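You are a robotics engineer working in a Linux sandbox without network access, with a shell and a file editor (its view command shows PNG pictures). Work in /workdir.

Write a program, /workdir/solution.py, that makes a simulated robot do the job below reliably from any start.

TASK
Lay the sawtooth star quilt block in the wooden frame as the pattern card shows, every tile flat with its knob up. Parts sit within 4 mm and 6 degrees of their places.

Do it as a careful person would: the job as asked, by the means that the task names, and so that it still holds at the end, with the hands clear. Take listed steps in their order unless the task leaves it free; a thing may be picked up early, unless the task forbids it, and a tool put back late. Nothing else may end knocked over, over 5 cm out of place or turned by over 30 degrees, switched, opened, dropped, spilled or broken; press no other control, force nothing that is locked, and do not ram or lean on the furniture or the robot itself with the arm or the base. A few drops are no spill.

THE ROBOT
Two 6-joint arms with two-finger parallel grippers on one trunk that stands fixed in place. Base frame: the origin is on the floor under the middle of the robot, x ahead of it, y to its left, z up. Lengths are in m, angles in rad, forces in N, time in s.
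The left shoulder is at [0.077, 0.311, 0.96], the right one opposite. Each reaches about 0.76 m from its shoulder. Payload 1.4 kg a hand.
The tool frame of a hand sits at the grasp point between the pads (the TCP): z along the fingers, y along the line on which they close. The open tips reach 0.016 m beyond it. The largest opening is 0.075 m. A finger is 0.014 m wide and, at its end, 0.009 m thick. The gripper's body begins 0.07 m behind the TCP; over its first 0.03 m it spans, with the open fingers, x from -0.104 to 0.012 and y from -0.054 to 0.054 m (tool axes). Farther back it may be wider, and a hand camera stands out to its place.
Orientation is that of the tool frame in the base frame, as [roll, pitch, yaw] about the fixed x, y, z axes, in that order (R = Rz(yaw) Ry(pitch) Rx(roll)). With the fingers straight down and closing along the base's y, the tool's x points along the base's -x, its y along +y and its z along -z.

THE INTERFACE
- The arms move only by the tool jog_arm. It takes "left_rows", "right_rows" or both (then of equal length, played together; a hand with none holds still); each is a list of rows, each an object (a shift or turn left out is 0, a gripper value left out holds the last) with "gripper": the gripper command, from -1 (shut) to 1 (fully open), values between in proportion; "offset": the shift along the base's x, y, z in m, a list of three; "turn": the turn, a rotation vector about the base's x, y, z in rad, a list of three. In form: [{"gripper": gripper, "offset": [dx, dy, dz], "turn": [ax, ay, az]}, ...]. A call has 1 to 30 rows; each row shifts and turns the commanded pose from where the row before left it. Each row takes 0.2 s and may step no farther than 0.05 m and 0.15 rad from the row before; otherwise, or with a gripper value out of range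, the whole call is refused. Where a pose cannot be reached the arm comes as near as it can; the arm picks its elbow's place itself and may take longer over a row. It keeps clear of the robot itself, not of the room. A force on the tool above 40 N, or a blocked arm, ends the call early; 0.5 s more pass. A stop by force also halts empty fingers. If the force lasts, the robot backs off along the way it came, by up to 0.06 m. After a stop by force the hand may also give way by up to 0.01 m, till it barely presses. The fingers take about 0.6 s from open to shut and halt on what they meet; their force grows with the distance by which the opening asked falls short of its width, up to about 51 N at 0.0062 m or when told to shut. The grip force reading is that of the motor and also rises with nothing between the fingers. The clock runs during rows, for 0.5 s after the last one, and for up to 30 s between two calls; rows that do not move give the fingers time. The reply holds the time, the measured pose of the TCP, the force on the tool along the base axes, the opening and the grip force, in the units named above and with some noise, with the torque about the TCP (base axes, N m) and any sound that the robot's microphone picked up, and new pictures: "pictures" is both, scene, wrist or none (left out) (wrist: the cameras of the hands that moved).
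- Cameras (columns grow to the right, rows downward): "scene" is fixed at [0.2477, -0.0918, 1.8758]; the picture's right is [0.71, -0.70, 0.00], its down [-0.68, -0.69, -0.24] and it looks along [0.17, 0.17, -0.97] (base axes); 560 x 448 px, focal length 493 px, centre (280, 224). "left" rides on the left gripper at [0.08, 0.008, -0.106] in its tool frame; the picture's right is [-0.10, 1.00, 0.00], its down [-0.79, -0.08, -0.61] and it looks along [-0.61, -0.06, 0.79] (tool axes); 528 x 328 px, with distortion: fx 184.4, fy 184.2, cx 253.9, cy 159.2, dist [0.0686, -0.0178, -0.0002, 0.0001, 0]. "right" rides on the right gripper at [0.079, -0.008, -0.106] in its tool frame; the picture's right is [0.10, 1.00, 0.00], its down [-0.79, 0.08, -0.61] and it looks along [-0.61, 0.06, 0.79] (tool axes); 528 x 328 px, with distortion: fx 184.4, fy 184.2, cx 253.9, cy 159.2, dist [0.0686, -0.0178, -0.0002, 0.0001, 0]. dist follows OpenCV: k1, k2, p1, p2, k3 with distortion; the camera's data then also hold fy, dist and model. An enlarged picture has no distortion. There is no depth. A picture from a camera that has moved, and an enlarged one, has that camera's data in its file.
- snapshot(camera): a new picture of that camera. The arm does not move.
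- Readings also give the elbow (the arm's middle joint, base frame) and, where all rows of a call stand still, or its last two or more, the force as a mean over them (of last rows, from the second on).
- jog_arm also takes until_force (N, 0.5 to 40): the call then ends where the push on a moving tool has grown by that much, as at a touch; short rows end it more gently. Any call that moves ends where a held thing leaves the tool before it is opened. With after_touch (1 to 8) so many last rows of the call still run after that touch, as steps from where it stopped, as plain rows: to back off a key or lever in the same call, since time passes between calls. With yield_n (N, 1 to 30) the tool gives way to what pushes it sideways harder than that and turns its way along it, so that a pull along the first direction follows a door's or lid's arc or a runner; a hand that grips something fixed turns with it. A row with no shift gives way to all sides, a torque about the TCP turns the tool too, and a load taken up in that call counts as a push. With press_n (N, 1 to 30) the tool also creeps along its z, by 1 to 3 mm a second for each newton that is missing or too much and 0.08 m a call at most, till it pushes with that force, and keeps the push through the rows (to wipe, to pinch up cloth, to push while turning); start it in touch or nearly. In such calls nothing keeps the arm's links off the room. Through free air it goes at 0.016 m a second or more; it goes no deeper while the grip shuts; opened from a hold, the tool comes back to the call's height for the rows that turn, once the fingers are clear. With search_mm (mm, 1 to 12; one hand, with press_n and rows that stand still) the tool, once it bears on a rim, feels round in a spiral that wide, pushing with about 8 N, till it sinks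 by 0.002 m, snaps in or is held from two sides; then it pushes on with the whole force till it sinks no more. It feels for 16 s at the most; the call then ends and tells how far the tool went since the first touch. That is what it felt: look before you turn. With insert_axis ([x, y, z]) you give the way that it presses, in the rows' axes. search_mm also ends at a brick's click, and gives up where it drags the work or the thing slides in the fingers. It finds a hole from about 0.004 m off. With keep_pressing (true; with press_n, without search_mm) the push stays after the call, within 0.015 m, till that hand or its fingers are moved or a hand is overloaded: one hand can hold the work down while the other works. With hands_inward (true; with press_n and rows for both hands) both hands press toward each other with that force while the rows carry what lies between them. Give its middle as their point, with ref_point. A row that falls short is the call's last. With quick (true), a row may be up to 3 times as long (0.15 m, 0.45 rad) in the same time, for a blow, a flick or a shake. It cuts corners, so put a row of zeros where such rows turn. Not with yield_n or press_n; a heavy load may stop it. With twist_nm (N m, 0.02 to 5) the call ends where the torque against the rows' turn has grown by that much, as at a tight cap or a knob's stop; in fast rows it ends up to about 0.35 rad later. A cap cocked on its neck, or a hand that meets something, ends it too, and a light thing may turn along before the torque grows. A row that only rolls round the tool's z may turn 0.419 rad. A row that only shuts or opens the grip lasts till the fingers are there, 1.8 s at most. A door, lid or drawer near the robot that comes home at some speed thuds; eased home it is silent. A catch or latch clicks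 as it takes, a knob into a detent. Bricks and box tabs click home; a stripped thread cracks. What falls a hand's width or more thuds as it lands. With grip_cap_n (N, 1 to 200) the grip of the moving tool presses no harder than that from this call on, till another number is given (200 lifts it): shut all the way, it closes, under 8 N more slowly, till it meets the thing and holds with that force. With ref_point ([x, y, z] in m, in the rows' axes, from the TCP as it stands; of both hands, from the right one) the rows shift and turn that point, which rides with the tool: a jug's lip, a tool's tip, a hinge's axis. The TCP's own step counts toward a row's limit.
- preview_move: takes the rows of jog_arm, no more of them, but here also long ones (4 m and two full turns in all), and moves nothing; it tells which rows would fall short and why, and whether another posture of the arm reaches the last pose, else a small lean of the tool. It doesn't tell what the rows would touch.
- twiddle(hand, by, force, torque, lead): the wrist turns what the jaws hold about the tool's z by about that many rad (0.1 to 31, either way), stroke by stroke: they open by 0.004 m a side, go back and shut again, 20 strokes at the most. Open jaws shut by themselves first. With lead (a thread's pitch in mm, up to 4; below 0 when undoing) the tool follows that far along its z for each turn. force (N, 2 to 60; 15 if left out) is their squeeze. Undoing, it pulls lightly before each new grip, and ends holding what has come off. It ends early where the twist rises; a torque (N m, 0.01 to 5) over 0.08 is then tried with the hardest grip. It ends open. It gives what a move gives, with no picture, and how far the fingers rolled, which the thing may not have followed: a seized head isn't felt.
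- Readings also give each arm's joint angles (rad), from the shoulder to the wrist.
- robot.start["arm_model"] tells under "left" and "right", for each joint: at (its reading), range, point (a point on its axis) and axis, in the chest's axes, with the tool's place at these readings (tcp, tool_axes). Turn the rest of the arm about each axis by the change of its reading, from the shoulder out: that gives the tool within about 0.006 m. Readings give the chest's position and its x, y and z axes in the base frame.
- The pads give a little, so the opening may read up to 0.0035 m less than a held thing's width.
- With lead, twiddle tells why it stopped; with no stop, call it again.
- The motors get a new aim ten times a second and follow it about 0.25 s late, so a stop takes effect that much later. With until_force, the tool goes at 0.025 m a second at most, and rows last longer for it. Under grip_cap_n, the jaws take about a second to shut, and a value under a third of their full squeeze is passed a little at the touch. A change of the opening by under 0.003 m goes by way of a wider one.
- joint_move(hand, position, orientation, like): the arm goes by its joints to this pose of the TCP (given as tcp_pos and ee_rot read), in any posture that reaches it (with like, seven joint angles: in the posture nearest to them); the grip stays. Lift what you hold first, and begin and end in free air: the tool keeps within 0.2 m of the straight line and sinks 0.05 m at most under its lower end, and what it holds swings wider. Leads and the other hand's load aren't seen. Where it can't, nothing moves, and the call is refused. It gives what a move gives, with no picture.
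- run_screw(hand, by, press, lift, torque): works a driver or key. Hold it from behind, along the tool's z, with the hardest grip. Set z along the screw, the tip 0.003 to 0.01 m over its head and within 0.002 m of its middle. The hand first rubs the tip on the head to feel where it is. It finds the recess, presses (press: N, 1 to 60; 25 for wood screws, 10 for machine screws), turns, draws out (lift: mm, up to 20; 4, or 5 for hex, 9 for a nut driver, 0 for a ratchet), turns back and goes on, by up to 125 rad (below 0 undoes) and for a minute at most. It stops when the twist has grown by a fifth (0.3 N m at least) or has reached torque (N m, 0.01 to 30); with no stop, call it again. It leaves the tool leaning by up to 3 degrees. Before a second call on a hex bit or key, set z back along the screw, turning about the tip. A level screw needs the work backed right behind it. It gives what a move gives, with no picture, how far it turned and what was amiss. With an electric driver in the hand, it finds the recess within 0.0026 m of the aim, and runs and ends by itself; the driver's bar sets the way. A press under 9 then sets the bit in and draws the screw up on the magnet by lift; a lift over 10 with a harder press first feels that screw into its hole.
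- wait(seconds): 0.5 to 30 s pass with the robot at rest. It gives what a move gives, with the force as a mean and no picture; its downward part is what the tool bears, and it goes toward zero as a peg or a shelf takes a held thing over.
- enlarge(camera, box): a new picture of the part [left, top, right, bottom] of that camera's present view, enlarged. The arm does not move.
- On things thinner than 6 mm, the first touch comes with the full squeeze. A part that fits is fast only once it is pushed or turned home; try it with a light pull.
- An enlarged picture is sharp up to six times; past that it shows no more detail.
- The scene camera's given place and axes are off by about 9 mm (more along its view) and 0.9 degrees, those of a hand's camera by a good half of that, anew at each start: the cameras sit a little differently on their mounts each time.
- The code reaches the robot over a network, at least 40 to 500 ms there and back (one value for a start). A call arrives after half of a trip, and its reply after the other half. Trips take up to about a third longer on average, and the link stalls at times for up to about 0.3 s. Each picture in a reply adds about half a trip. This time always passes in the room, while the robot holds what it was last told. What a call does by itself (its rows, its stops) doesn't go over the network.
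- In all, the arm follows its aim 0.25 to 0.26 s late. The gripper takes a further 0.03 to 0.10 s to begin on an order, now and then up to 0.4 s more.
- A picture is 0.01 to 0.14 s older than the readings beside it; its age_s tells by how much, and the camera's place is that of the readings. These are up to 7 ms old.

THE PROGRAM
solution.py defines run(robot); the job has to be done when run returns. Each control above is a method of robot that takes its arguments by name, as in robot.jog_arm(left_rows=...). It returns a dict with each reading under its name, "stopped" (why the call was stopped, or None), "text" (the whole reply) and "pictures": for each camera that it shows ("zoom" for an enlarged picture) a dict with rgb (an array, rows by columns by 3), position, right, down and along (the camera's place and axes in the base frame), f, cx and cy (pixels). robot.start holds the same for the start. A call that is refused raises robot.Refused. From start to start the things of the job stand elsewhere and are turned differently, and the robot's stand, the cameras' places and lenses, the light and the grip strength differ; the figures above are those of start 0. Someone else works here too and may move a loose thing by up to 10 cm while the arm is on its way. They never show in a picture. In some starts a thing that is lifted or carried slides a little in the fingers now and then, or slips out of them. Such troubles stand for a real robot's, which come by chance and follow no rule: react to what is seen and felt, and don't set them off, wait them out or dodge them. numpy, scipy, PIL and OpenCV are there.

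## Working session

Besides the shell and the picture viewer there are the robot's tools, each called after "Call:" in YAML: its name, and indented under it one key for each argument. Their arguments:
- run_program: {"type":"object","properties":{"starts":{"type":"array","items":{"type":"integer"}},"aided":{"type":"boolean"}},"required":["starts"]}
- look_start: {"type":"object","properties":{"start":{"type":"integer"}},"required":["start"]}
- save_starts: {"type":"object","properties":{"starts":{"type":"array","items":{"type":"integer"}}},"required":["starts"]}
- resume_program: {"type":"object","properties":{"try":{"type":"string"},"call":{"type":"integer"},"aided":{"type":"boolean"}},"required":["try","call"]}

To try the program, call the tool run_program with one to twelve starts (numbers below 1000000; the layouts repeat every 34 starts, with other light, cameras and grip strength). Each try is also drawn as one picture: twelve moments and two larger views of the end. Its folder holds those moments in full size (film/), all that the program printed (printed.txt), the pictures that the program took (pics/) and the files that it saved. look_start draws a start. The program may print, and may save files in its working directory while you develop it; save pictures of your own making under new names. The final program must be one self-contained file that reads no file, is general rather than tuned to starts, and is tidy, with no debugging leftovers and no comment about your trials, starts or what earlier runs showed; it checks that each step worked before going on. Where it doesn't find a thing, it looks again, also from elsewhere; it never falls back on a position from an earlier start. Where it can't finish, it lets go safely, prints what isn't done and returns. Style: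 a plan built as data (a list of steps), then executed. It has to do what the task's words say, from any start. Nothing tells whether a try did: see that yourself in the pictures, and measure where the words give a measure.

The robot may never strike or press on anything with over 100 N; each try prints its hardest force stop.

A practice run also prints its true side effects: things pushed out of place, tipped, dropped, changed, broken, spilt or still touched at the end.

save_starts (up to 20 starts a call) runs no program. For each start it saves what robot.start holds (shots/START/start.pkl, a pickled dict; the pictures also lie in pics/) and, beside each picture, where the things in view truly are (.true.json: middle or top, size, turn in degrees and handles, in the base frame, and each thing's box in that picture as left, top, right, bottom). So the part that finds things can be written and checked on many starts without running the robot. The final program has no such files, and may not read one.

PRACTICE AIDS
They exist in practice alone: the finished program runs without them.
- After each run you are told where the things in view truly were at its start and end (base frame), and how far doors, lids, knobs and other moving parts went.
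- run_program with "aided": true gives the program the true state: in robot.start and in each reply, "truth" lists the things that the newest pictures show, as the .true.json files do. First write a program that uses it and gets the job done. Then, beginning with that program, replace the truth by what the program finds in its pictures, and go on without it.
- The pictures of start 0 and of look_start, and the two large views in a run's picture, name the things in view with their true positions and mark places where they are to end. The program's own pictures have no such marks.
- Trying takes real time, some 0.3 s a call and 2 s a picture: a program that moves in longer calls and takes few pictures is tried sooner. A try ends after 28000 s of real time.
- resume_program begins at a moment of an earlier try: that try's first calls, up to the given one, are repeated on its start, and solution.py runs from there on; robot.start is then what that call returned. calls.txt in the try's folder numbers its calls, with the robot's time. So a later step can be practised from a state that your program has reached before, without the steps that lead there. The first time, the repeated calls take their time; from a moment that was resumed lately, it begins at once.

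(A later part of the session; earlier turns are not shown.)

```bash
cd /workdir; cat src/a_geometry.py src/b_things.py
```

```text
"""Lay the sawtooth star quilt block in its frame, as the pattern card shows.

The hand cameras do all the measuring: edge models of the frame and the tiles are fitted
to their pictures, so that hand, tile and frame are known relative to one another.
Poses are 4 x 4 matrices in the base frame; lengths are in m and angles in rad.
"""
from contextlib import suppress
from dataclasses import dataclass
from itertools import count

import cv2
import numpy as np
from scipy.linalg import block_diag
from scipy.optimize import linear_sum_assignment, minimize
from scipy.spatial.transform import Rotation

inv, norm = np.linalg.inv, np.linalg.norm
UP = np.array([0.0, 0.0, 1.0])


import sys; sys.path.insert(0, "/workdir"); from debug import dbg, record, save  #D


class Trouble(Exception):
    """A step did not work."""


# ---------------------------------------------------------------- poses

def make_pose(turn=(0, 0, 0), shift=(0, 0, 0)):
    """The pose with this rotation vector and this position."""
    pose = np.eye(4)
    pose[:3, :3] = cv2.Rodrigues(np.array(turn, float))[0]
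    pose[:3, 3] = shift
    return pose


def flat_pose(place, yaw=0.0):
    return make_pose((0, 0, yaw), place)


def apply(pose, points):
    return np.asarray(points) @ pose[:3, :3].T + pose[:3, 3]


def nudged(pose, step):
    """The pose turned about its own origin by step[:3] and shifted by step[3:]."""
    moved = make_pose(step[:3]) @ pose
    moved[:3, 3] = pose[:3, 3] + step[3:]
    return moved


def raised(pose, height):
    return make_pose(shift=(0, 0, height)) @ pose


def difference(pose, origin):
    """The step that nudges origin into pose."""
    turn = Rotation.from_matrix(pose[:3, :3] @ origin[:3, :3].T).as_rotvec()
    return np.r_[turn, pose[:3, 3] - origin[:3, 3]]


def yaw_of(pose):
    return np.arctan2(pose[1, 0] - pose[0, 1], pose[0, 0] + pose[1, 1])


def tilt_of(pose):
    return np.arccos(np.clip(pose[2, 2], -1, 1))


def apart(pose, other):
    """The level distance between two poses."""
    return norm(pose[:2, 3] - other[:2, 3])


def ring(number):
    """Level unit vectors all round."""
    angles = np.arange(number) * 2 * np.pi / number
    return np.c_[np.cos(angles), np.sin(angles), np.zeros(number)]


# ---------------------------------------------------------------- the things

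# The frame's origin is the middle of its underside; a tile's is under its knob.
FRAME_OUTER, FRAME_INNER, PLATE_HALF = 0.108, 0.091, 0.0445
FLOOR_TOP, FRAME_TOP = 0.006, 0.015
PETAL_TIP, PETAL_WAIST, PETAL_HALF, DISC_RADIUS = 0.04115, 0.0265, 0.005, 0.0169
TILE_THICK, KNOB_TOP, KNOB_RADIUS = 0.009, 0.024, 0.00595
ROUNDING, KNOB_ROUNDING = 0.0008, 0.0016
OUTLINES = {
    "square": np.array([[-1, -1], [1, -1], [1, 1], [-1, 1]]) * 0.02213,
    "small": (np.array([[0, 0], [1, 0], [0, 1]]) - (1 - 0.5 ** 0.5)) * 0.0435,
    "large": (np.array([[-1, 0], [1, 0], [0, 1]]) - [0, 2 ** 0.5 - 1]) * 0.0441,
}
KIND_OF = {"green": "square", "red": "small", "yellow": "small", "blue": "large"}


CARD_BLOCK = 0.208      # the width of the block's picture on the card
CHANNEL = (PLATE_HALF + FRAME_INNER) / 2


@dataclass(eq=False)
class Tile:
    """A loose tile."""
    colour: str
    pose: np.ndarray

    @property
    def kind(self):
        return KIND_OF[self.colour]


@dataclass(eq=False)
class Slot:
    """A place in the block. All poses are in the frame's axes."""
    kind: str
    pose: np.ndarray
    snug: np.ndarray            # the shift from there that leaves the next tiles most room
    colour: str = None
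    laid: np.ndarray = None     # the pose of the tile that lies there

    def turns(self):
        """The poses in which a tile fits."""
        number = 4 if self.kind == "square" else 1
        return [self.pose @ flat_pose((0, 0, 0), quarter * np.pi / 2) for quarter in range(number)]

    def error(self, pose):
        return min((difference(pose, right) for right in self.turns()), key=norm)


def block_slots():
    """The sixteen slots, in the order of laying: corners, star points, large triangles."""
    inset = -OUTLINES["small"][0, 0] + 0.0011
    point = np.array([PLATE_HALF + inset, CHANNEL - OUTLINES["square"][2, 0] - inset + 0.0004])
    large = FRAME_INNER + OUTLINES["large"][0, 1] - 0.0013
    far_side = [("square", (CHANNEL, CHANNEL), 0, (0.001, 0.001)),
                ("small", point, -90, (-0.001, 0.0015)),
                ("small", point * [1, -1], 0, (-0.001, -0.0015)),
                ("large", (large, 0), 90, (0, 0))]
    sides = [flat_pose((0, 0, 0), quarter * np.pi / 2) for quarter in range(4)]
    return [Slot(kind, side @ flat_pose((*place, FLOOR_TOP), np.radians(yaw)), apply(side, (*snug, 0)))
            for kind, place, yaw, snug in far_side for side in sides]


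def square_outline(half, middle=(0, 0, 0)):
    return np.sign(OUTLINES["square"]) * half + np.asarray(middle)[:2]


def outline_at(kind, pose):
    return apply(pose, tile_body(kind)[:len(OUTLINES[kind])])[:, :2]


def gap(outline, other):
    """How far two convex outlines are apart; below zero, how far they overlap."""
    widest = -np.inf
    for first, second in ((outline, other), (other, outline)):
        sides = np.roll(first, -1, 0) - first
        outs = sides[:, ::-1] * [1, -1] / norm(sides, axis=1)[:, None]
        widest = max(widest, ((second[None] - first[:, None]) * outs[:, None]).sum(2).min(1).max())
    return widest


def prism(outline, bottom, top):
    return np.vstack([np.c_[outline, np.full(len(outline), z)] for z in (bottom, top)])


def tile_body(kind):
    return prism(OUTLINES[kind], 0, TILE_THICK)


def knob_body():
    return prism(ring(16)[:, :2] * KNOB_RADIUS, TILE_THICK, KNOB_TOP)


# What a picture shows across an edge, going outward: any step, the first step after a plain face,
# a darkening, the end of a colour, or the same but good for a rough fit only.
STEP, FACE_ENDS, DARKER, COLOUR_ENDS, ROUGH = range(5)


def edge(start, end, outward, number, mark):
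    """Samples of a straight edge, one a row: point, tangent, outward direction and mark."""
    start, end = np.asarray(start, float), np.asarray(end, float)
    points = start + (end - start) * ((np.arange(number) + 1) / (number + 1))[:, None]
    return np.c_[points, np.tile(np.r_[end - start, outward, mark], (number, 1))]


def rounded(rows, first, second, eye, radius=ROUNDING):
    """Move the samples of an edge between two faces to where eye sees it, since it is rounded."""
    axis = rows[:, :3] - radius * (first + second) / (1 + first @ second)
    rays = eye - axis
    outline = (rays @ first > 0) != (rays @ second > 0)
    normals = np.where(outline[:, None], np.cross(rows[:, 3:6], rays), first + second)
    normals *= (np.sign(normals @ (first + second)) / norm(normals, axis=1))[:, None]
    return np.c_[axis + radius * normals, rows[:, 3:]]


def circle(radius, height, number, mark):
    """Samples of a level circle, seen from outside: its middle is outward."""
    outs = ring(number)
    return np.c_[outs * radius + UP * height, np.cross(UP, outs), -outs, np.full(number, mark)]


def frame_edges(eye):
    """The frame's edges that can be seen from eye; its colour is "pale"."""
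    rows = [circle(DISC_RADIUS, FRAME_TOP, 24, STEP)]
    for out in ring(4):
        def side(half, z, outward, number, mark):
            middle, along = out * half + UP * z, np.cross(UP, out) * half
            return edge(middle - along, middle + along, outward, number, mark)

        rows.append(side(PLATE_HALF, FRAME_TOP, out, 24, COLOUR_ENDS))
        for half, wall in ((FRAME_INNER, -out), (FRAME_OUTER, out)):
            wall_seen = (eye - half * out) @ wall > 0
            rows += [rounded(side(half, FRAME_TOP, wall, 36, FACE_ENDS), wall, UP, eye),
                     side(half, FLOOR_TOP if wall_seen else FRAME_TOP, -wall, 36, ROUGH)]
    return np.vstack([*rows, PETALS])


PETALS = np.vstack([edge(out * PETAL_WAIST + across * PETAL_HALF + UP * FRAME_TOP,
                         out * PETAL_TIP + UP * FRAME_TOP, -across, 3, COLOUR_ENDS)
                    for out in ring(16) for across in (np.cross(UP, out), np.cross(out, UP))])


def tile_edges(kind, eye, sunk=False):
    """A tile's edges that can be seen from eye.

    Of a tile that is sunk in the frame only the top and the knob count; its sides are in shadow."""
    corners = np.c_[OUTLINES[kind], np.zeros(len(OUTLINES[kind]))]
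    sides = np.roll(corners, -1, 0) - corners
    outs = np.cross(sides, UP) / norm(sides, axis=1)[:, None]
    facing = ((eye - corners) * outs).sum(1) / norm(eye)
    top, rows = UP * TILE_THICK, []
    for i, (corner, side, out) in enumerate(zip(corners, sides, outs)):
        number, seen = round(norm(side) / 0.0022), facing[i] > 0
        if sunk or not 0 < facing[i] < 0.12:
            mark = (DARKER if sunk else STEP) if seen else COLOUR_ENDS
            rows.append(rounded(edge(corner + top, corner + side + top, out, number, mark), out, UP, eye))
        if seen and not sunk:
            rows.append(rounded(edge(corner, corner + side, -UP, number, COLOUR_ENDS), out, -UP, eye))
        if seen != (facing[i - 1] > 0) and not sunk:
            upright = edge(corner, corner + top, -side if seen else sides[i - 1], 3, COLOUR_ENDS)
            rows.append(rounded(upright, out, outs[i - 1], eye))
    rows = np.vstack(rows)
    knob = knob_edges(eye)
    behind = knob[:, :3] + (knob[:, :3] - eye) * ((knob[:, 2:3] - TILE_THICK) / (eye[2] - knob[:, 2:3]))
    knob[(((behind[:, None] - corners) * outs).sum(2) < -0.001).all(1), 9] = COLOUR_ENDS
    return np.vstack([rows[~behind_knob(rows[:, :3], eye)], knob])


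def knob_edges(eye):
    """The outline of a tile's knob as seen from eye."""
    toward = np.r_[eye[:2], 0] / norm(eye[:2])
    foot, head = circle(KNOB_RADIUS, TILE_THICK, 20, STEP), circle(KNOB_RADIUS, KNOB_TOP, 20, STEP)
    rows = [foot[foot[:, :3] @ toward > 0]]
    rows += [rounded(row[None], -row[6:9], UP, eye, KNOB_ROUNDING) for row in head[head[:, :3] @ toward < 0]]
    for across in (np.cross(UP, toward), np.cross(toward, UP)):
        line = across * KNOB_RADIUS + UP * [[TILE_THICK], [KNOB_TOP - KNOB_ROUNDING]]
        rows.append(edge(*line, -across, 7, STEP))
    return np.vstack(rows)


def behind_knob(points, eye):
    """Which points of a tile its own knob hides from eye."""
    rays = eye - points
    nearest = -(points[:, :2] * rays[:, :2]).sum(1) / (rays[:, :2] ** 2).sum(1)
    spots = points + rays * np.clip(nearest, 0, (KNOB_TOP - points[:, 2]) / rays[:, 2])[:, None]
    return norm(spots[:, :2], axis=1) < KNOB_RADIUS + 0.001
```

```bash
cd /workdir; cat src/c_vision.py
```

```text
# ---------------------------------------------------------------- pictures

def colour_measure(rgb, name):
    """How much each pixel is of a tile colour (0 to 1), or how white, or pale: white and not brown."""
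    if name == "white":
        return rgb.min(-1) / 100
    if name == "pale":
        return rgb.min(-1) / 100 - np.clip(rgb @ [16, -32, 16] / (rgb.sum(-1) + 30), 0, 0.7)
    r, g, b = np.moveaxis(rgb / (rgb.max(-1, keepdims=True) + 12), -1, 0)
    if name == "blue":
        excess = (np.minimum(b - r, 2 * (b - g)) - 0.22) / 0.24
    elif name == "green":
        excess = (np.minimum(g - r, g - b) - 0.14) / 0.16
    elif name == "red":
        excess = (r - g - abs(g - b) - 0.35) / 0.24
    else:
        excess = (g - b - np.maximum(r - g, 2 * (g - r)) - 0.29) / 0.24
    return np.clip(excess + 0.5, 0, 1)


class View:
    """An undistorted picture, its camera's pose and the parts of it that are hidden."""

    def __init__(self, picture, camera, hand=None):
        self.rgb = cv2.GaussianBlur(picture["rgb"].astype(np.float32), (0, 0), 0.7)
        self.f = picture["f"]
        self.centre = np.array([picture["cx"], picture["cy"]]) - 0.5
        self.camera, self.hand = camera, hand
        self.hidden = np.zeros(self.rgb.shape[:2], np.uint8)
        self.measures = {}

    def measure(self, name):
        if name not in self.measures:
            self.measures[name] = colour_measure(self.rgb, name).astype(np.float32)
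        return self.measures[name]

    def local(self, points):
        return (np.asarray(points) - self.camera[:3, 3]) @ self.camera[:3, :3]

    def project(self, points):
        local = self.local(points)
        return local[..., :2] / np.maximum(local[..., 2:], 0.01) * self.f + self.centre

    def on_level(self, pixel, height):
        """Where a pixel's ray meets the level plane at this height."""
        ray = self.camera[:3, :3] @ np.r_[(pixel - self.centre) / self.f, 1]
        return self.camera[:3, 3] + ray * (height - self.camera[2, 3]) / min(ray[2], -1e-3)

    def sample(self, image, pixels, outside=0):
        return cv2.remap(image, pixels.astype(np.float32), None, cv2.INTER_LINEAR,
                         borderValue=[outside] * 3)

    def sees(self, pixels):
        """Which pixels of a two-dimensional array are in the picture and not hidden."""
        return self.sample(self.hidden, pixels, 255) == 0

    def covering(self, bodies):
        """The hidden parts together with these convex bodies."""
        hidden = self.hidden.copy()
        for body in bodies:
            fill(hidden, self.project(body), 255, 2)
        return hidden


def fill(image, pixels, value, margin=0):
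    """Paint the convex hull of the pixels."""
    hull = cv2.convexHull(np.round(np.clip(pixels, -9000, 9000) * 16).astype(np.int32))
    cv2.fillConvexPoly(image, hull, value, shift=4)
    if margin:
        cv2.polylines(image, [hull], True, value, 2 * margin, shift=4)


def across_edges(view, pose, edges):
    """The pixels of an edge model's samples and their outward normals in the picture."""
    pixels = view.project(apply(pose, edges[:, :3]))
    tangents = view.project(apply(pose, edges[:, :3] + 1e-3 * edges[:, 3:6])) - pixels
    outward = view.project(apply(pose, edges[:, :3] + 1e-3 * edges[:, 6:9])) - pixels
    normals = tangents[:, ::-1] * [1, -1] / (norm(tangents, axis=1)[:, None] + 1e-12)
    return pixels, normals * np.where((normals * outward).sum(1) < 0, -1, 1)[:, None]


def find_edges(view, pose, edges, reach, colour, hidden, fine):
    """Search across each sample of an edge model for the kind of edge that its mark names.

    A fine search ends on the steepest step of the picture itself, which no threshold shifts.
    Gives the visible samples, their normals, the pixels found and which were found."""
    pixels, normals = across_edges(view, pose, edges)
    offsets = np.arange(-reach - 1.5, reach + 1.6, 0.5)
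    lines = pixels[:, None] + normals[:, None] * offsets[:, None]
    clear = view.sample(hidden, lines, 255) == 0
    visible = clear[:, len(offsets) // 2]
    rgb, measure = view.sample(view.rgb, lines), view.sample(view.measure(colour), lines)
    steps = norm(rgb[:, :-4] - rgb[:, 4:], axis=2) / 60
    darker, fall = (rgb[:, :-4].max(2) - rgb[:, 4:].max(2)) / 60, measure[:, :-4] - measure[:, 4:]
    rows, marks = np.arange(len(edges)), edges[:, 9].astype(int)
    signs = np.stack([steps, steps, darker, fall, fall])[marks, rows] * (clear[:, :-4] & clear[:, 4:])
    sharp = steps if fine else signs
    before, peak, after = sharp[:, :-2], sharp[:, 1:-1], sharp[:, 2:]
    offsets, signs = offsets[3:-3], signs[:, 1:-1]
    peaks = (peak >= before) & (peak > after) & (signs > np.maximum(0.3 * signs.max(1, keepdims=True), 0.12))
    scores = peaks * np.where(marks[:, None] == FACE_ENDS, reach + 1 - offsets, signs * (1 - 0.4 * (offsets / reach) ** 2))
    best = scores.argmax(1)
    shifts = 0.25 * (before - after) / np.minimum(before - 2 * peak + after, -1e-6)
    found = scores[rows, best] > 0
    targets = pixels + normals * (found * (offsets[best] + shifts[rows, best]))[:, None]
    return edges[visible, :3], normals[visible], targets[visible], found[visible]


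@dataclass
class Fit:
    pose: np.ndarray
    support: float          # the share of the visible edge samples that the picture bears out
    samples: int
    information: np.ndarray


def fit_model(view, pose, edges_from, colour, reach, slack, hidden=None):
    """Fit an edge model's pose, coarse to fine. slack: how far it may be off, by axis."""
    hidden = view.hidden if hidden is None else hidden
    guess, stiffness = pose, np.diag(1 / np.square(slack))
    stages = [(reach * share, False) for share in (1, 0.7, 0.5, 0.3, 0.15) if reach * share > 3.5]
    for reach, fine in stages + [(3.5, False), (3.5, True), (2.5, True), (1.5, True), (1.5, True)]:
        reach = round(reach * 2) / 2
        edges = edges_from(apply(inv(pose), view.camera[:3, 3]))
        edges = edges[edges[:, 9] <= COLOUR_ENDS if fine else edges[:, 9] >= COLOUR_ENDS]
        points, normals, targets, found = find_edges(view, pose, edges, reach, colour, hidden, fine)
        if found.sum() < 12:
            return Fit(pose, 0.0, 0, stiffness)
        scale = reach / 4
        for _ in range(4):
            world = apply(pose, points)
            local = view.local(world)
            errors = ((view.project(world) - targets) * normals).sum(1)
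            slopes = np.c_[normals, -(normals * local[:, :2]).sum(1) / local[:, 2]]
            slopes = slopes * view.f / local[:, 2:] @ view.camera[:3, :3].T
            jacobian = np.c_[np.cross(world - pose[:3, 3], slopes), slopes]
            weights = found / (scale ** 2 + errors ** 2) / 4
            information = jacobian.T * weights @ jacobian
            pull = jacobian.T @ (weights * errors) + stiffness @ difference(pose, guess)
            pose = nudged(pose, -np.linalg.solve(information + stiffness, pull))
    return Fit(pose, float(np.mean(found & (abs(errors) < 0.8))), len(points), information)


def slack_of(tilt, yaw, level, height):
    return np.array([tilt, tilt, yaw, level, level, height])


def fit_from_afar(view, guess, edges_from, colour, error, slack, hidden):
    """Fit a model from a guess that is off by about error, trying several starts."""
    reach = error * view.f / norm(view.local(guess[:3, 3]))
    edges = edges_from(apply(inv(guess), view.camera[:3, 3]))
    edges = edges[edges[:, 9] >= COLOUR_ENDS]
    pixels, outward = across_edges(view, guess, edges)
    spread = np.linspace(-reach, reach, 25)
    shifts = np.stack(np.meshgrid(spread, spread), -1).reshape(-1, 1, 2)
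    soft = cv2.GaussianBlur(view.measure(colour), (0, 0), max(reach / 14, 1))
    falls = view.sample(soft, pixels + shifts - 3 * outward) - view.sample(soft, pixels + shifts + 3 * outward)
    scores = (falls * (view.sample(hidden, pixels + shifts, 255) == 0)).sum(1)
    shift = view.camera[:3, :2] @ shifts[scores.argmax(), 0] * view.local(guess[:3, 3])[2] / view.f
    shifted = nudged(guess, np.r_[0, 0, 0, shift])
    fits = [fit_model(view, start, edges_from, colour, max(reach * share, 4), slack, hidden)
            for start, share in ((shifted, 0.2), (shifted, 0.5), (guess, 0.3))]
    return max(fits, key=lambda fit: fit.support * fit.samples)


def fit_frame(view, guess, error, bodies=()):
    """The frame's pose; the bodies hide parts of it."""
    slack = slack_of(3 * error, 0.1, 2 * error, 2 * error)
    return fit_from_afar(view, guess, frame_edges, "pale", error, slack, view.covering(bodies))


def spot_frame(view, height):
    """A rough pose of the frame, by the best match of its sunflower plate seen from above."""
    cell = 0.002
    template = np.zeros((240, 240), np.float32)
    fill(template, ring(4)[:, :2] @ [[1, 1], [-1, 1]] * PLATE_HALF / cell * 4 + 119.5, 1.0)
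    cv2.circle(template, (120, 120), int(0.033 / cell * 4), 0.0, -1)
    xs, ys = np.arange(0.1, 0.9, cell), np.arange(-0.6, 0.6, cell)
    grid = np.stack([*np.meshgrid(xs, ys), np.full((len(ys), len(xs)), height + FRAME_TOP)], -1)
    pixels = view.project(grid)
    above = np.where(view.sees(pixels), view.sample(view.measure("white"), pixels), 0.9)
    best = (-np.inf, None)
    for yaw in np.arange(-45, 45, 7.5):
        turned = cv2.warpAffine(template, cv2.getRotationMatrix2D((119.5, 119.5), -yaw, 1), (240, 240))
        turned = cv2.resize(turned, (60, 60), interpolation=cv2.INTER_AREA)
        scores = cv2.matchTemplate(above.astype(np.float32), turned, cv2.TM_CCOEFF_NORMED)
        _, score, _, (i, j) = cv2.minMaxLoc(scores)
        if score > best[0]:
            best = (score, flat_pose((xs[i] + 29.5 * cell, ys[j] + 29.5 * cell, height), np.radians(yaw)))
    return best[1]


def tile_mask(view, body, pose, shape, origin=0, zoom=1):
    """A tile's picture: 1 on its body, -1 on its knob, 0 elsewhere."""
    mask = np.zeros(shape, np.float32)
    for part, value in ((body, 1), (knob_body(), -1)):
        fill(mask, (view.project(apply(pose, part)) - origin) * zoom, value)
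    return mask


def fit_tile(view, colour, guess, error, slack, hidden=None, sunk=False):
    """A tile's pose. Its support also counts the colour on its top and the lack of it on its knob."""
    kind = KIND_OF[colour]
    reach = error * view.f / norm(view.local(guess[:3, 3]))
    fit = fit_model(view, guess, lambda eye: tile_edges(kind, eye, sunk), colour, reach, slack, hidden)
    if fit.samples:
        mask = tile_mask(view, tile_body(kind)[-len(OUTLINES[kind]):], fit.pose, view.hidden.shape)
        mask[(view.hidden if hidden is None else hidden) > 0] = 0
        coloured = view.measure(colour) > 0.5
        fit.support *= coloured[mask > 0].sum() / max((mask > 0).sum(), 1)
        fit.support *= 1 - coloured[mask < 0].sum() / max((mask < 0).sum(), 1)
    return fit


def spot_tile(view, colour, place, within, hidden=None):
    """The best fit of a tile of this colour that lies, in any pose, near place."""
    kind = KIND_OF[colour]
    hidden = view.hidden if hidden is None else hidden
    depth, middle = view.local(place)[2], view.project(place)
    zoom = depth / view.f / 0.0016
    half, extra = 36, int(within / 0.0016)
    size = 2 * (half + extra) + 1
    pixels = (np.stack(np.meshgrid(*[np.arange(size)] * 2), -1) - half - extra) / zoom + middle
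    patch = (2 * view.sample(view.measure(colour), pixels) - 1) * (view.sample(hidden, pixels, 255) == 0)
    guesses = []
    for tilt in [np.zeros(3), *(ring(6) * 0.42)]:
        for yaw in np.arange(0, np.pi / 2 if kind == "square" else 2 * np.pi, np.pi / 12):
            pose = nudged(flat_pose(place, yaw), np.r_[tilt, 0, 0, 0])
            if apply(inv(pose), view.camera[:3, 3])[2] < 2 * KNOB_TOP:
                continue
            mask = tile_mask(view, tile_body(kind), pose, (2 * half + 1,) * 2, middle - half / zoom, zoom)
            mask -= 0.5 * (cv2.dilate(abs(mask), np.ones((5, 5))) - abs(mask))
            _, score, _, corner = cv2.minMaxLoc(cv2.matchTemplate(patch, mask, cv2.TM_CCORR))
            shift = view.camera[:3, :2] @ (np.array(corner) - extra) * 0.0016
            guesses.append((score / norm(mask) * (0.95 if tilt.any() else 1),
                            nudged(pose, np.r_[0, 0, 0, shift])))
    guesses.sort(key=lambda guess: -guess[0])
    fits = [fit_tile(view, colour, pose, 0.006, slack_of(0.4, 0.5, 0.03, 0.025), hidden)
            for _, pose in guesses[:10]]
    return max(fits, key=lambda fit: fit.support, default=Fit(flat_pose(place), 0.0, 0, None))


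def colour_patches(view, colour, height, hidden):
    """Where patches of a colour and of about a tile's size lie, taken to be at this height."""
    mask = ((view.measure(colour) > 0.5) & (hidden == 0)).astype(np.uint8)
    mask = cv2.morphologyEx(mask, cv2.MORPH_OPEN, np.ones((2, 2), np.uint8))
    _, _, stats, middles = cv2.connectedComponentsWithStats(mask)
    places = []
    for pixels, middle in zip(stats[1:, cv2.CC_STAT_AREA], middles[1:]):
        place = view.on_level(middle, height)
        if 0.00016 < pixels * (view.local(place)[2] / view.f) ** 2 < 0.008:
            places.append(place)
    return places


def many_coloured(view):
    """The outlines of the patches in which at least three of the tiles' colours meet."""
    masks = np.array([view.measure(colour) > 0.5 for colour in KIND_OF])
    joined = cv2.morphologyEx(masks.any(0).astype(np.uint8), cv2.MORPH_CLOSE, np.ones((5, 5), np.uint8))
    outlines = []
    for contour in cv2.findContours(joined, cv2.RETR_EXTERNAL, cv2.CHAIN_APPROX_NONE)[0]:
        inside = cv2.drawContours(np.zeros_like(joined), [contour], 0, 1, -1) > 0
        if inside.sum() > 250 and (masks[:, inside].mean(1) > 0.05).sum() >= 3:
            outlines.append(cv2.convexHull(contour)[:, 0].astype(np.float32))
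    return sorted(outlines, key=cv2.contourArea, reverse=True)


def read_block(view, outline, slots):
    """The card's pose (x up, z out of its face) and the colour it shows in each slot, or None."""
    corners = cv2.approxPolyDP(outline, 0.03 * cv2.arcLength(outline, True), True)[:, 0]
    if len(corners) != 4:
        return None
    corners = corners[::-1] if cv2.contourArea(corners, True) > 0 else corners
    block = np.c_[square_outline(CARD_BLOCK / 2), np.zeros(4)]
    lens = np.array([[view.f, 0, view.centre[0]], [0, view.f, view.centre[1]], [0, 0, 1]])
    _, turn, shift = cv2.solvePnP(block, corners.astype(float), lens, None, flags=cv2.SOLVEPNP_SQPNP)
    card = view.camera @ make_pose(turn, shift[:, 0])
    card = max((card @ flat_pose((0, 0, 0), quarter * np.pi / 2) for quarter in range(4)), key=lambda pose: pose[2, 0])
    colours = []
    for slot in slots:
        spots = (slot.pose[:3, 3] + ring(12) * 0.0095) * [1, 1, 0] * CARD_BLOCK / (2 * FRAME_INNER)
        pixels = view.project(apply(card, spots))[None]
        shares = {colour: view.sample(view.measure(colour), pixels).mean()
                  for colour in KIND_OF if KIND_OF[colour] == slot.kind}
        colours.append(max(shares, key=shares.get))
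        if shares[colours[-1]] < 0.5:
            return None
    return (card, colours) if all(colours.count(colour) == 4 for colour in KIND_OF) else None
```

```bash
cd /workdir; cat src/d_arm.py
```

```text
# ---------------------------------------------------------------- the arms

# Joints, from the trunk out: swing, shoulder, elbow, wrist pitch, wrist yaw, wrist roll.
ROOTS = {"left": np.array([0.06, 0.3, 0.96]), "right": np.array([0.06, -0.3, 0.96])}
OUTWARD = {"left": 1, "right": -1}
SHOULDER_OUT, UPPER_ARM, FOREARM, WRIST, STRAIGHT = 0.02, 0.264, 0.2522, 0.074, 0.2402
WRIST_TO_TCP = np.array([0.044, 0.0, 0.1663])
LOWER = np.array([-2.3, -1.3, STRAIGHT + 0.1, -1.46, -1.4, -1.96])
UPPER = np.array([2.3, 1.98, 2.85, 1.46, 1.4, 1.96])
SHOULDER, ELBOW, PITCH = 1, 2, 3

# A joint at rest sticks until its aim is farther off than its friction band. A brief pulse
# of the aim past a threshold moves it by a share of the excess; the first two need two rows.
BAND = np.array([0.007, 0.029, 0.017, 0.021, 0.017, 0.016])
BAND_MIDDLE = np.array([0, -0.003, -0.004, 0, 0, 0])
PULSE_THRESHOLD = np.array([0.009, 0.038, 0.028, 0.029, 0.026, 0.024])
PULSE_SHARE = np.array([0.8, 1.1, 0.5, 0.4, 0.35, 0.5])
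PULSE_SCATTER = np.array([0.003, 0.0025, 0.003, 0.0012, 0.0015, 0.0015])
PULSE_LONG = np.array([1, 1, 0, 0, 0, 0])
PULSE_LIMIT = 0.022

# The hand, in the tool frame. A finger: (z, x of its far edge, thickness), from the tip back.
FINGER = [(0.016, -0.0061, 0.0027), (-0.01, -0.0254, 0.0074), (-0.07, -0.07, 0.031)]
FINGER_NEAR = 0.0061
PALM = prism(np.array([[-0.104, -0.054], [0.012, -0.054], [0.012, 0.054], [-0.104, 0.054]]), -0.1, -0.07)
CAMERA = np.array([[x, y, z] for x, z in ((0.095, -0.094), (0.108, -0.111)) for y in (-0.03, 0, 0.03)])
WIDEST = 0.075


def hand_pose(place, heading, lean):
    """The fingers point down and, by lean, toward heading; the camera is behind them."""
    return flat_pose(place, heading) @ make_pose((0, np.pi - lean, 0))


def forward(side, joints):
    swing, upper, elbow, pitch, yaw, roll = joints
    angles = np.array([upper, upper + elbow - STRAIGHT, upper + elbow + pitch])
    links = np.array([UPPER_ARM, FOREARM, WRIST])
    wrist = (SHOULDER_OUT + links @ np.sin(angles), 0, links @ np.cos(angles))
    return (flat_pose(ROOTS[side], swing) @ make_pose((0, angles[2], 0), wrist) @ make_pose((-yaw, 0, 0))
            @ make_pose((0, 0, roll)) @ make_pose(shift=WRIST_TO_TCP))


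def inverse(side, hands):
    """The joints for one or many poses; out of reach, the elbow is bent the wrong way."""
    axes = hands[..., :3, :3]
    x, y, z = np.moveaxis(hands[..., :3, 3] - axes @ WRIST_TO_TCP - ROOTS[side], -1, 0)
    swing = np.arctan2(y, x)
    cos, sin = np.cos(swing)[..., None], np.sin(swing)[..., None]
    ahead, left = cos * axes[..., 0, :] + sin * axes[..., 1, :], cos * axes[..., 1, :] - sin * axes[..., 0, :]
    down = np.arctan2(ahead[..., 2], axes[..., 2, 2]) % (2 * np.pi)
    out, z = np.hypot(x, y) - SHOULDER_OUT - WRIST * np.sin(down), z - WRIST * np.cos(down)
    stretch = (out ** 2 + z ** 2 - UPPER_ARM ** 2 - FOREARM ** 2) / (2 * UPPER_ARM * FOREARM)
    bend = np.arccos(np.clip(stretch, -1, 1)) - np.maximum(stretch - 1, 0)
    upper = np.arctan2(out, z) - np.arctan2(FOREARM * np.sin(bend), UPPER_ARM + FOREARM * np.cos(bend))
    return np.stack([swing, upper, bend + STRAIGHT, down - upper - bend - STRAIGHT,
                     np.arcsin(np.clip(left[..., 2], -1, 1)), np.arctan2(left[..., 0], left[..., 1])], -1)


def gravity_levers(joints):
    """Roughly how the arm's weight bears on each joint."""
    upper, elbow, pitch = np.moveaxis(joints[..., 1:4], -1, 0)
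    hand = 0.15 * np.sin(upper + elbow + pitch)
    fore = hand + 0.38 * np.sin(upper + elbow - STRAIGHT)
    return np.stack([0 * hand, fore + 0.53 * np.sin(upper), fore, hand, 0 * hand, 0 * hand], -1)


def finger_bodies(width):
    """Convex pieces of both fingers, in the tool frame."""
    slices = [[(x, width / 2 + y, z) for x in (far, FINGER_NEAR) for y in (0, thick)] for z, far, thick in FINGER]
    return [np.array(slices[i] + slices[i + 1]) * [1, sign, 1] for i in (0, 1) for sign in (1, -1)]


def off_stand(hands):
    """How far hands stay out of the space that the robot's own stand takes."""
    axes, places = np.swapaxes(hands[..., :3, :3], -1, -2), hands[..., None, :3, 3]
    camera, palm = CAMERA @ axes + places, PALM @ axes + places
    return np.minimum(np.maximum(camera[..., 0] - 0.162, camera[..., 2] - 0.862).min(-1),
                      palm[..., 0].min(-1) - 0.175)


def finger_edges(width):
    """The outline of the open fingers as their own camera sees it."""
    (tip, far, thick), (back, back_far, back_thick) = FINGER[:2]
    corners = np.array([(back_far, 0, back), (far, 0, tip), (FINGER_NEAR, 0, tip), (FINGER_NEAR, thick, tip),
                        (FINGER_NEAR, back_thick, back)]) + [0, width / 2, 0]
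    inward = np.array([(0, 1, 0), (0, 1, 0), (0, 0, -1), (0, -1, 0)])
    return np.vstack([edge(corners[i] * mirror, corners[i + 1] * mirror, inward[i] * mirror, number, COLOUR_ENDS)
                      for mirror in ([1, 1, 1], [1, -1, 1]) for i, number in enumerate((20, 10, 4, 20))])


class Calibration:
    """A Kalman filter over the small errors of both arms and over the frame's pose."""

    ARM_SPREAD = np.repeat([0.035, 0.025, 0.007, 0.0015, 0.015, 0.006], [6, 6, 3, 3, 3, 3])
    PARTS = {"left": slice(0, 24), "right": slice(24, 48)}
    NOISE = np.repeat([0.006, 0.0012], 3)

    def __init__(self):
        self.state = np.r_[np.zeros(48), 0.45, 0.0, 0.75, 0.0]
        self.covariance = np.diag(np.r_[self.ARM_SPREAD, self.ARM_SPREAD, 0.3, 0.3, 0.02, 1.0] ** 2)

    def errors(self, side, state=None):
        """An arm's joint offsets, its sag, and the misplacement of its tool and of its root."""
        own = (self.state if state is None else state)[self.PARTS[side]]
        root = make_pose(own[18:21], own[21:] + ROOTS[side]) @ make_pose(shift=-ROOTS[side])
        return own[:6], own[6:12], make_pose(own[12:15], own[15:18]), root

    def hand(self, side, joints, state=None):
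        """Where the hand truly is when the joints read so."""
        offsets, sag, tool, root = self.errors(side, state)
        return root @ forward(side, joints + offsets + sag * gravity_levers(joints)) @ tool

    def joints(self, side, hands):
        offsets, sag, tool, root = self.errors(side)
        joints = inverse(side, inv(root) @ hands @ inv(tool)) - offsets
        return joints - sag * gravity_levers(joints)

    def frame(self, state=None):
        *place, yaw = (self.state if state is None else state)[48:]
        return flat_pose(place, yaw)

    def learn(self, side, joints, view, fit):
        """Take in one sight of the frame."""
        seen = inv(view.hand) @ fit.pose

        def miss(state):
            return difference(self.hand(side, joints, state) @ seen, self.frame(state))

        error = miss(self.state)
        slopes = np.array([miss(self.state + step) - error for step in np.eye(52) * 1e-6]).T / 1e-6
        noise = np.diag(self.NOISE ** 2) + 4 * inv(fit.information)
        wander = [0.001, 0.001, 0, 0.006]
        spread = slopes @ self.covariance @ slopes.T + noise
        if error @ np.linalg.solve(spread, error) > 30:
            wander = [0.1, 0.1, 0, 0.5]
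        self.covariance[48:, 48:] += np.diag(np.square(wander))
        gain = self.covariance @ slopes.T @ inv(slopes @ self.covariance @ slopes.T + noise)
        self.state = self.state - gain @ error
        self.covariance = self.covariance - gain @ slopes @ self.covariance


class Link:
    """The robot, with its newest readings."""

    def __init__(self, robot):
        self.robot, self.readings = robot, robot.start

    def call(self, control, **arguments):
        try:
            reply = getattr(self.robot, control)(**arguments)
        except self.robot.Refused as refusal:
            raise Trouble(f"{control} was refused: {refusal}") from None
        if "left_tcp_pos" in reply:
            self.readings = reply
        return reply


def camera_pose(picture):
    axes = np.array([picture["right"], picture["down"], picture["along"]]).T
    return make_pose(Rotation.from_matrix(axes).as_rotvec(), picture["position"])


class Arm:
    """One arm: moves that allow for its joints' friction, its gripper and its camera."""

    def __init__(self, link, side, calibration):
        self.link, self.side, self.calibration = link, side, calibration
        picture = link.readings["pictures"][side]
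        self.mount = inv(self.read_pose()) @ camera_pose(picture)
        self.lens, self.picture_size = picture, picture["rgb"].shape[1::-1]
        self.aim, self.aim_sure = self.joints, False        # the commanded joints
        self.thresholds = np.array([PULSE_THRESHOLD] * 2)
        self.tile = self.grip = None    # the held tile and its pose in the tool frame

    def read_pose(self):
        turn = Rotation.from_euler("xyz", self.link.readings[f"{self.side}_ee_rot"])
        return make_pose(turn.as_rotvec(), self.link.readings[f"{self.side}_tcp_pos"])

    @property
    def joints(self):
        return inverse(self.side, self.read_pose())

    @property
    def hand(self):
        return self.calibration.hand(self.side, self.joints)

    @property
    def width(self):
        return self.link.readings[f"{self.side}_gripper_width"]

    def joints_for(self, hand):
        return np.clip(self.calibration.joints(self.side, hand), LOWER - 0.03, UPPER + 0.03)

    def jacobian(self, point):
        """How a pose that rides with the tool moves with each joint."""
        joints, here = self.joints, self.hand @ point
        return np.array([difference(self.calibration.hand(self.side, joints + step) @ point, here)
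                         for step in np.eye(6) * 1e-5]).T / 1e-5

    def take_command(self):
        """Give the arm an absolute aim where it stands; rows only count from the last aim."""
        aim = self.joints + BAND_MIDDLE
        pose = forward(self.side, aim)
        with suppress(Trouble):
            self.link.call("joint_move", hand=self.side, position=pose[:3, 3].tolist(),
                           orientation=Rotation.from_matrix(pose[:3, :3]).as_euler("xyz").tolist(),
                           like=list(self.link.readings[f"{self.side}_joint angles"]))
            self.aim, self.aim_sure = aim, True
        dbg("take command", self.side, self.aim_sure)  #D

    def rows_to(self, aim):
        """The fewest rows that take the commanded joints evenly to aim."""
        for parts in count(1):
            poses = [forward(self.side, joints) for joints in np.linspace(self.aim, aim, parts + 1)]
            steps = list(map(difference, poses[1:], poses))
            if all(norm(step[:3]) < 0.148 and norm(step[3:]) < 0.049 for step in steps):
                self.aim = aim
                return [{"turn": step[:3].tolist(), "offset": step[3:].tolist()} for step in steps]

    def send(self, aims, width=None):
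        """Play joint aims, a row each. Tells why the arm stopped or fell short, if it did."""
        if not self.aim_sure:
            self.take_command()
        rows = [row for aim in aims for row in self.rows_to(aim)]
        if width is not None:
            rows[0]["gripper"] = 2 * width / WIDEST - 1
        for first in range(0, len(rows), 30):
            reply = self.link.call("jog_arm", **{f"{self.side}_rows": rows[first:first + 30]})
            mishap = reply["stopped"] or next((line for line in reply["text"].splitlines() if "out of reach" in line), None)
            if mishap:
                dbg("STOP", self.side, mishap[:300], self.joints)  #D
                self.aim, self.aim_sure = self.joints, False
                return mishap
        return None

    def set_width(self, width):
        self.send([self.joints + BAND_MIDDLE] * 3, width)

    def follow(self, path, width=None, pace=1.0):
        """Move through a finely spaced joint path, each aim led by the joint's friction."""
        poses = [forward(self.side, joints) for joints in path]
        steps = np.array(list(map(difference, poses[1:], poses)))
        lengths = np.maximum(norm(steps[:, :3], axis=1) / 0.11, norm(steps[:, 3:], axis=1) / 0.036) / pace
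        lengths = np.r_[0, np.cumsum(lengths + 1e-9)]
        speeds = np.array([0.5] + [1] * int(np.ceil(max(lengths[-1] - 1.35, 0))) + [0.6, 0.25])
        marks = np.cumsum(speeds) / speeds.sum() * lengths[-1]
        rows = np.array([np.interp(marks, lengths, joint) for joint in path.T]).T
        leads = BAND * np.clip(np.diff(rows, axis=0, prepend=path[:1]) / 0.0003, -1, 1)
        aims = rows + BAND_MIDDLE + leads
        stopped = self.send([*aims, aims[-1]], width)
        record("moves", side=self.side, start=path[0], goal=path[-1], lead=leads[-1], aim=aims[-1], q=self.joints, stopped=stopped, last=rows[-1] - rows[-2])  #D
        if stopped and norm(difference(self.read_pose(), poses[-1])[3:]) > 0.02:
            raise Trouble(f"the {self.side} arm was stopped: {stopped}")

    def straight(self, start, end):
        """The joint path on which the hand goes straight between two poses."""
        step = difference(end, start)
        return self.joints_for(np.array([nudged(start, step * share) for share in np.linspace(0, 1, 9)]))

    def slide(self, hand, width=None):
        """A short, slow, straight move."""
        path = self.straight(self.hand, hand)
        self.follow(np.vstack([self.joints, path[1:]]), width, 0.5)

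    def lowest(self, hand):
        bodies = [*finger_bodies(self.width)[:2], PALM, CAMERA]
        if self.tile:
            bodies.append(apply(self.grip, tile_body(self.tile.kind)))
        return apply(hand, np.vstack(bodies))[:, 2].min()

    def travel(self, hand, clearance, width=None):
        """Go up to where all of the hand is above clearance, across, and down to a pose."""
        def above(pose):
            return raised(pose, max(clearance - self.lowest(pose), 0))

        up, down = self.straight(self.hand, above(self.hand)), self.straight(above(hand), hand)
        across = np.linspace(up[-1], down[0], 40)
        for joints in across[1:-1]:
            for _ in range(3):
                passing = self.calibration.hand(self.side, joints)
                joints[SHOULDER] -= max(clearance - self.lowest(passing), 0) / 0.45
                joints[[ELBOW, PITCH]] += np.array([-1, 1]) * max(0.008 - off_stand(passing), 0) / 0.2
        self.follow(np.vstack([self.joints, up[1:], across, down]), width)

    def pulse(self, step):
        """Turn the joints by a few milliradians each, and learn their thresholds from it."""
        step = step / max(1, abs(step).max() / PULSE_LIMIT)
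        start, which = self.joints, ((step > 0).astype(int), np.arange(6))
        swing = np.sign(step) * self.thresholds[which] + step / PULSE_SHARE
        middle = start + BAND_MIDDLE
        self.send([middle, middle + swing * PULSE_LONG, middle + swing, middle])
        short = (step - (self.joints - start)) * np.sign(step) / PULSE_SHARE
        self.thresholds[which] += np.clip(0.5 * short, -0.004, 0.004)
        self.thresholds = np.clip(self.thresholds, 0.4 * PULSE_THRESHOLD, PULSE_THRESHOLD + 0.025)
        record("pulses", side=self.side, start=start, step=step, swing=swing, got=self.joints - start)  #D

    def trim(self, point, goal, weights, pulses=4):
        """Pulse a pose that rides with the tool toward goal, till its weighted error is under 1.

        Each pulse uses the set of joints that promises the least error, their scatter included."""
        for _ in range(pulses):
            error = weights @ difference(goal, self.hand @ point)
            if norm(error) < 1:
                break
            slopes = weights @ self.jacobian(point)
            options = []
            for used in np.ndindex(*[2] * 6):
                part = slopes * used
                step = np.linalg.solve(part.T @ part + np.eye(6) / 0.04 ** 2, part.T @ error)
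                cost = norm(error - part @ step) ** 2 + norm(part * PULSE_SCATTER) ** 2 + norm(step / 0.04) ** 2
                options.append((cost, step))
            step = min(options, key=lambda option: option[0])[1]
            if not step.any():
                break
            self.pulse(step)

    def look(self, toward=None, span=None):
        """A picture: the whole, or a part span pixels wide about a place in the tool frame."""
        size = np.array(self.picture_size)
        box = [0, 0, *size.tolist()]
        if toward is not None:
            local = apply(inv(self.mount), toward)
            middle = local[:2] / max(local[2], 0.01) * self.lens["f"] + [self.lens["cx"], self.lens["cy"]]
            part = size * np.clip(span / size[0], 1 / 6, 1)
            corner = np.clip(middle - part / 2, 0, size - part)
            box = np.r_[corner, corner + part].astype(int).tolist()
        picture = self.link.call("enlarge", camera=self.side, box=box)["pictures"]["zoom"]
        hand = self.hand
        view = View(picture, hand @ self.mount, hand)
        view.hidden = view.covering([apply(hand, body) for body in [*finger_bodies(self.width), PALM]])
        record("views", side=self.side, q=self.joints, width=self.width, picture=picture, camera=view.camera, hand=hand, grip=self.grip, frame=self.calibration.frame(), time=self.link.readings["time_s"])  #D
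        return view

    def look_at(self, place, size):
        """A picture of about this size around a place."""
        toward = apply(inv(self.hand), place)
        return self.look(toward, size * self.lens["f"] / apply(inv(self.mount), toward)[2])

    def find_fingers(self):
        """Correct the camera's place on the hand by where it sees the open fingers."""
        view = self.look((0, 0, 0.005), 200)
        edges = finger_edges(self.width)
        slack = np.repeat([0.004, 0.02], 3)
        fit = fit_from_afar(view, view.hand, lambda eye: edges, "white", 0.016, slack, 0 * view.hidden)
        dbg("fingers", self.side, fit.support, 1000 * (inv(view.hand) @ fit.pose)[:3, 3])  #D
        if fit.support < 0.8:
            return False
        self.mount[:3, 3] -= (inv(view.hand) @ fit.pose)[:3, 3]
        return True
```

```bash
cd /workdir; cat src/e_routes.py; cat debug.py; cat L.py
```

```text
# ---------------------------------------------------------------- choosing grasps and routes

HEADINGS = np.arange(24) * np.pi / 12
LEANS = np.radians([-20, -10, 0, 6, 12, 18, 24, 30, 35, 40, 44, 47])
OPENING = 0.03          # of the fingers about a knob
RELAY_COST = 2.5        # of setting a tile down on its way, to take it anew


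def grasp_pose(heading, lean):
    """The hand's pose in a tile's axes: the pads on the knob, the tips just over the tile."""
    pad, tips = 0.009, 0.0025
    height = TILE_THICK + tips + (FINGER[0][0] - pad) * np.cos(lean) + FINGER_NEAR * abs(np.sin(lean))
    return hand_pose((0, 0, height), heading, lean) @ make_pose(shift=(0, 0, -pad))


GRASPS = np.array([[grasp_pose(heading, lean) for lean in LEANS] for heading in HEADINGS])
BULK = np.vstack([CAMERA, PALM[:4], (PALM[:4] + np.roll(PALM[:4], 1, 0)) / 2])
TIPS = np.array([(x, sign * (OPENING / 2 + thick / 2), z) for z, far, thick in FINGER[:2]
                 for x in (far, FINGER_NEAR) for sign in (1, -1)])


@dataclass
class Room:
    """What a hand has to keep clear of."""
    frame: np.ndarray
    card: np.ndarray
    tiles: list         # their poses
    spoiled: list       # the arms and poses with which something has failed

    def clearance(self, points):
        """How far the points stay off the board, the frame, the tiles and the card."""
        x, y, z = np.moveaxis(apply(inv(self.frame), points), -1, 0)
        clear = np.minimum(z, np.maximum(np.maximum(abs(x), abs(y)) - FRAME_OUTER, z - FRAME_TOP))
        for pose in self.tiles:
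            off = points - pose[:3, 3]
            clear = np.minimum(clear, np.maximum(norm(off[..., :2], axis=-1) - 0.025, off[..., 2] - KNOB_TOP))
        if self.card is not None:
            x, y, z = np.moveaxis(apply(inv(self.card), points), -1, 0)
            clear = np.minimum(clear, np.maximum(np.maximum(abs(y) - 1.4 * CARD_BLOCK, x - 0.8 * CARD_BLOCK), z))
        return clear

    def cost(self, arm, hands):
        """How awkward each of these poses is for an arm; infinite if it cannot take it."""
        joints = arm.calibration.joints(arm.side, hands)
        cost = 6 * ((joints - np.clip(joints, LOWER + [0.3, 0.2, 0.75, 0.3, 0.3, 0.3], UPPER - 0.3)) ** 2).sum(-1)
        cost += 0.6 * joints[..., 4] ** 2 + 0.06 * joints[..., 5] ** 2 + 3 * (1 + hands[..., 2, 2])
        cost[((joints < LOWER) | (joints > UPPER)).any(-1)] = np.inf
        open_ = np.isfinite(cost)
        hands = hands[open_]
        axes, places = np.swapaxes(hands[:, :3, :3], 1, 2), hands[:, None, :3, 3]
        clear = np.minimum(self.clearance(BULK @ axes + places).min(-1), off_stand(hands))
        crowding = np.where(clear > 0.002, 2 * np.maximum(1 - clear / 0.03, 0) ** 2, np.inf)
        for pose in self.tiles:
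            off = TIPS @ axes + places - apply(pose, UP * KNOB_TOP)
            crowding += 2 * ((norm(off[..., :2], axis=-1) < KNOB_RADIUS + 0.006) & (off[..., 2] < 0.003)).any(-1)
        for other, pose in self.spoiled:
            if other is arm:
                crowding += 1.5 * np.exp(-norm((hands - pose) * [2, 2, 2, 25], axis=(1, 2)) ** 2)
        cost[open_] += crowding
        return cost

    def slot_cost(self, arm, hands):
        """The same at a slot, where a hand that leans far has a poor view of the frame."""
        return self.cost(arm, hands) + 14 * np.maximum(hands[..., 2, 2] + np.cos(0.61), 0) / np.sin(0.61)


class Routes:
    """The least cost of getting a tile into a slot, directly or by way of free spots."""

    def __init__(self, arms, room, slot, spots, spot_costs):
        self.room, self.spots = room, spots
        self.goals = [room.frame @ pose for pose in slot.turns()]
        self.holding = {arm: room.slot_cost(arm, np.array(self.goals)[:, None, None] @ GRASPS).min(0) for arm in arms}
        turned = (np.arange(len(HEADINGS))[:, None] + np.arange(len(HEADINGS))) % len(HEADINGS)
        at_spots = {arm: costs[:, turned] for arm, costs in spot_costs.items()}  # spot, yaw, heading, lean
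        for _ in range(2):
            self.lying = np.min([(at_spots[arm] + self.holding[arm]).min((2, 3)) for arm in arms], 0)
            self.lying += RELAY_COST + np.array([extra for _, extra in spots])[:, None]
            for arm in arms:
                onward = (at_spots[arm] + self.lying[:, :, None, None]).min((0, 1))
                self.holding[arm] = np.minimum(self.holding[arm], onward)

    def best_grasp(self, arm, pose, room, staying=0.0):
        """The cost and the grasp with which an arm best takes a tile; staying favours its posture."""
        hands = pose @ GRASPS
        costs = room.cost(arm, hands) + self.holding[arm]
        costs += staying * norm(hands[..., :3, :3] - arm.hand[:3, :3], axis=(-1, -2))
        best = np.unravel_index(costs.argmin(), costs.shape)
        return costs[best], GRASPS[best]

    def destination(self, arm, direct=True):
        """Where the arm best puts the tile that it holds, and whether that is the slot."""
        relays = [flat_pose(place, yaw) for place, _ in self.spots for yaw in HEADINGS]
        poses = self.goals + relays
        costs = np.r_[self.room.slot_cost(arm, self.goals @ inv(arm.grip)) + (0 if direct else np.inf),
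                      self.room.cost(arm, relays @ inv(arm.grip)) + np.minimum(self.lying.ravel(), 100)]
        if not np.isfinite(costs.min()):
            raise Trouble("there is nowhere to put the tile")
        return poses[costs.argmin()], costs.argmin() < len(self.goals)


import numpy as np,pickle,cv2
LOG={}; TEXT=[]; CLOCK=[lambda:0]
def fmt(a):
    if isinstance(a,np.ndarray): return np.array2string(a,precision=2,suppress_small=True,max_line_width=300)
    if isinstance(a,(float,np.floating)): return f'{a:.3f}'
    return str(a)
def dbg(*a):
    line=f"{CLOCK[0]():6.1f} v{len(LOG.get('views',[]))-1} "+' '.join(map(fmt,a))
    with open('dbg.txt','a') as f: f.write(line+'\n')
def record(kind,**k):
    if 'picture' in k:
        p=dict(k['picture']); p['png']=cv2.imencode('.jpg',p.pop('rgb'),[cv2.IMWRITE_JPEG_QUALITY,98,cv2.IMWRITE_JPEG_SAMPLING_FACTOR,cv2.IMWRITE_JPEG_SAMPLING_FACTOR_444])[1]; k['picture']=p
    LOG.setdefault(kind,[]).append(k)
def save(): pickle.dump(LOG,open('log.pkl','wb'))
"""log helpers"""
import pickle,glob,cv2,numpy as np
import quilt as Q
from quilt import *
from mont import mont
np.set_printoptions(precision=2,suppress=True,linewidth=200)
def load(run): return pickle.load(open(f'/workdir/runs/{run}/log.pkl','rb'))
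def mkview(d):
    p=dict(d['picture']); p['rgb']=cv2.imdecode(p['png'],cv2.IMREAD_COLOR)
    v=View(p,d['camera'],d['hand']); v.hidden=v.covering([apply(d['hand'],b) for b in [*finger_bodies(d['width']),PALM]]); v.raw=p['rgb']; return v
def img(d,label=None):
    im=cv2.imdecode(d['picture']['png'],cv2.IMREAD_COLOR)[...,::-1].copy()
    if label is not None: cv2.putText(im,str(label),(4,16),0,0.6,(0,0,255),2)
    return im
def show(log,idx,cols=3,scale=1.0,out='v/a.png'):
    mont([cv2.resize(img(log['views'][i],i),(528,328)) for i in idx],out,cols,scale)
def draw(v,pose,edges,sc=2,im=None):
    if im is None: im=cv2.resize(v.raw[...,::-1].astype(np.uint8),None,fx=sc,fy=sc,interpolation=cv2.INTER_CUBIC)
    E=edges(apply(inv(pose),v.camera[:3,3]))
    for u,m in zip(v.project(apply(pose,E[:,:3])),E[:,9]): cv2.circle(im,tuple(np.round((u+.5)*sc-.5).astype(int).tolist()),1,[(255,255,0),(255,255,0),(0,255,0),(255,0,255),(0,0,255)][int(m)],-1)
    return im
if __name__=='__main__':
    import sys
    show(load(sys.argv[1]),[int(a) for a in sys.argv[4:]],int(sys.argv[2]),float(sys.argv[3]))
```

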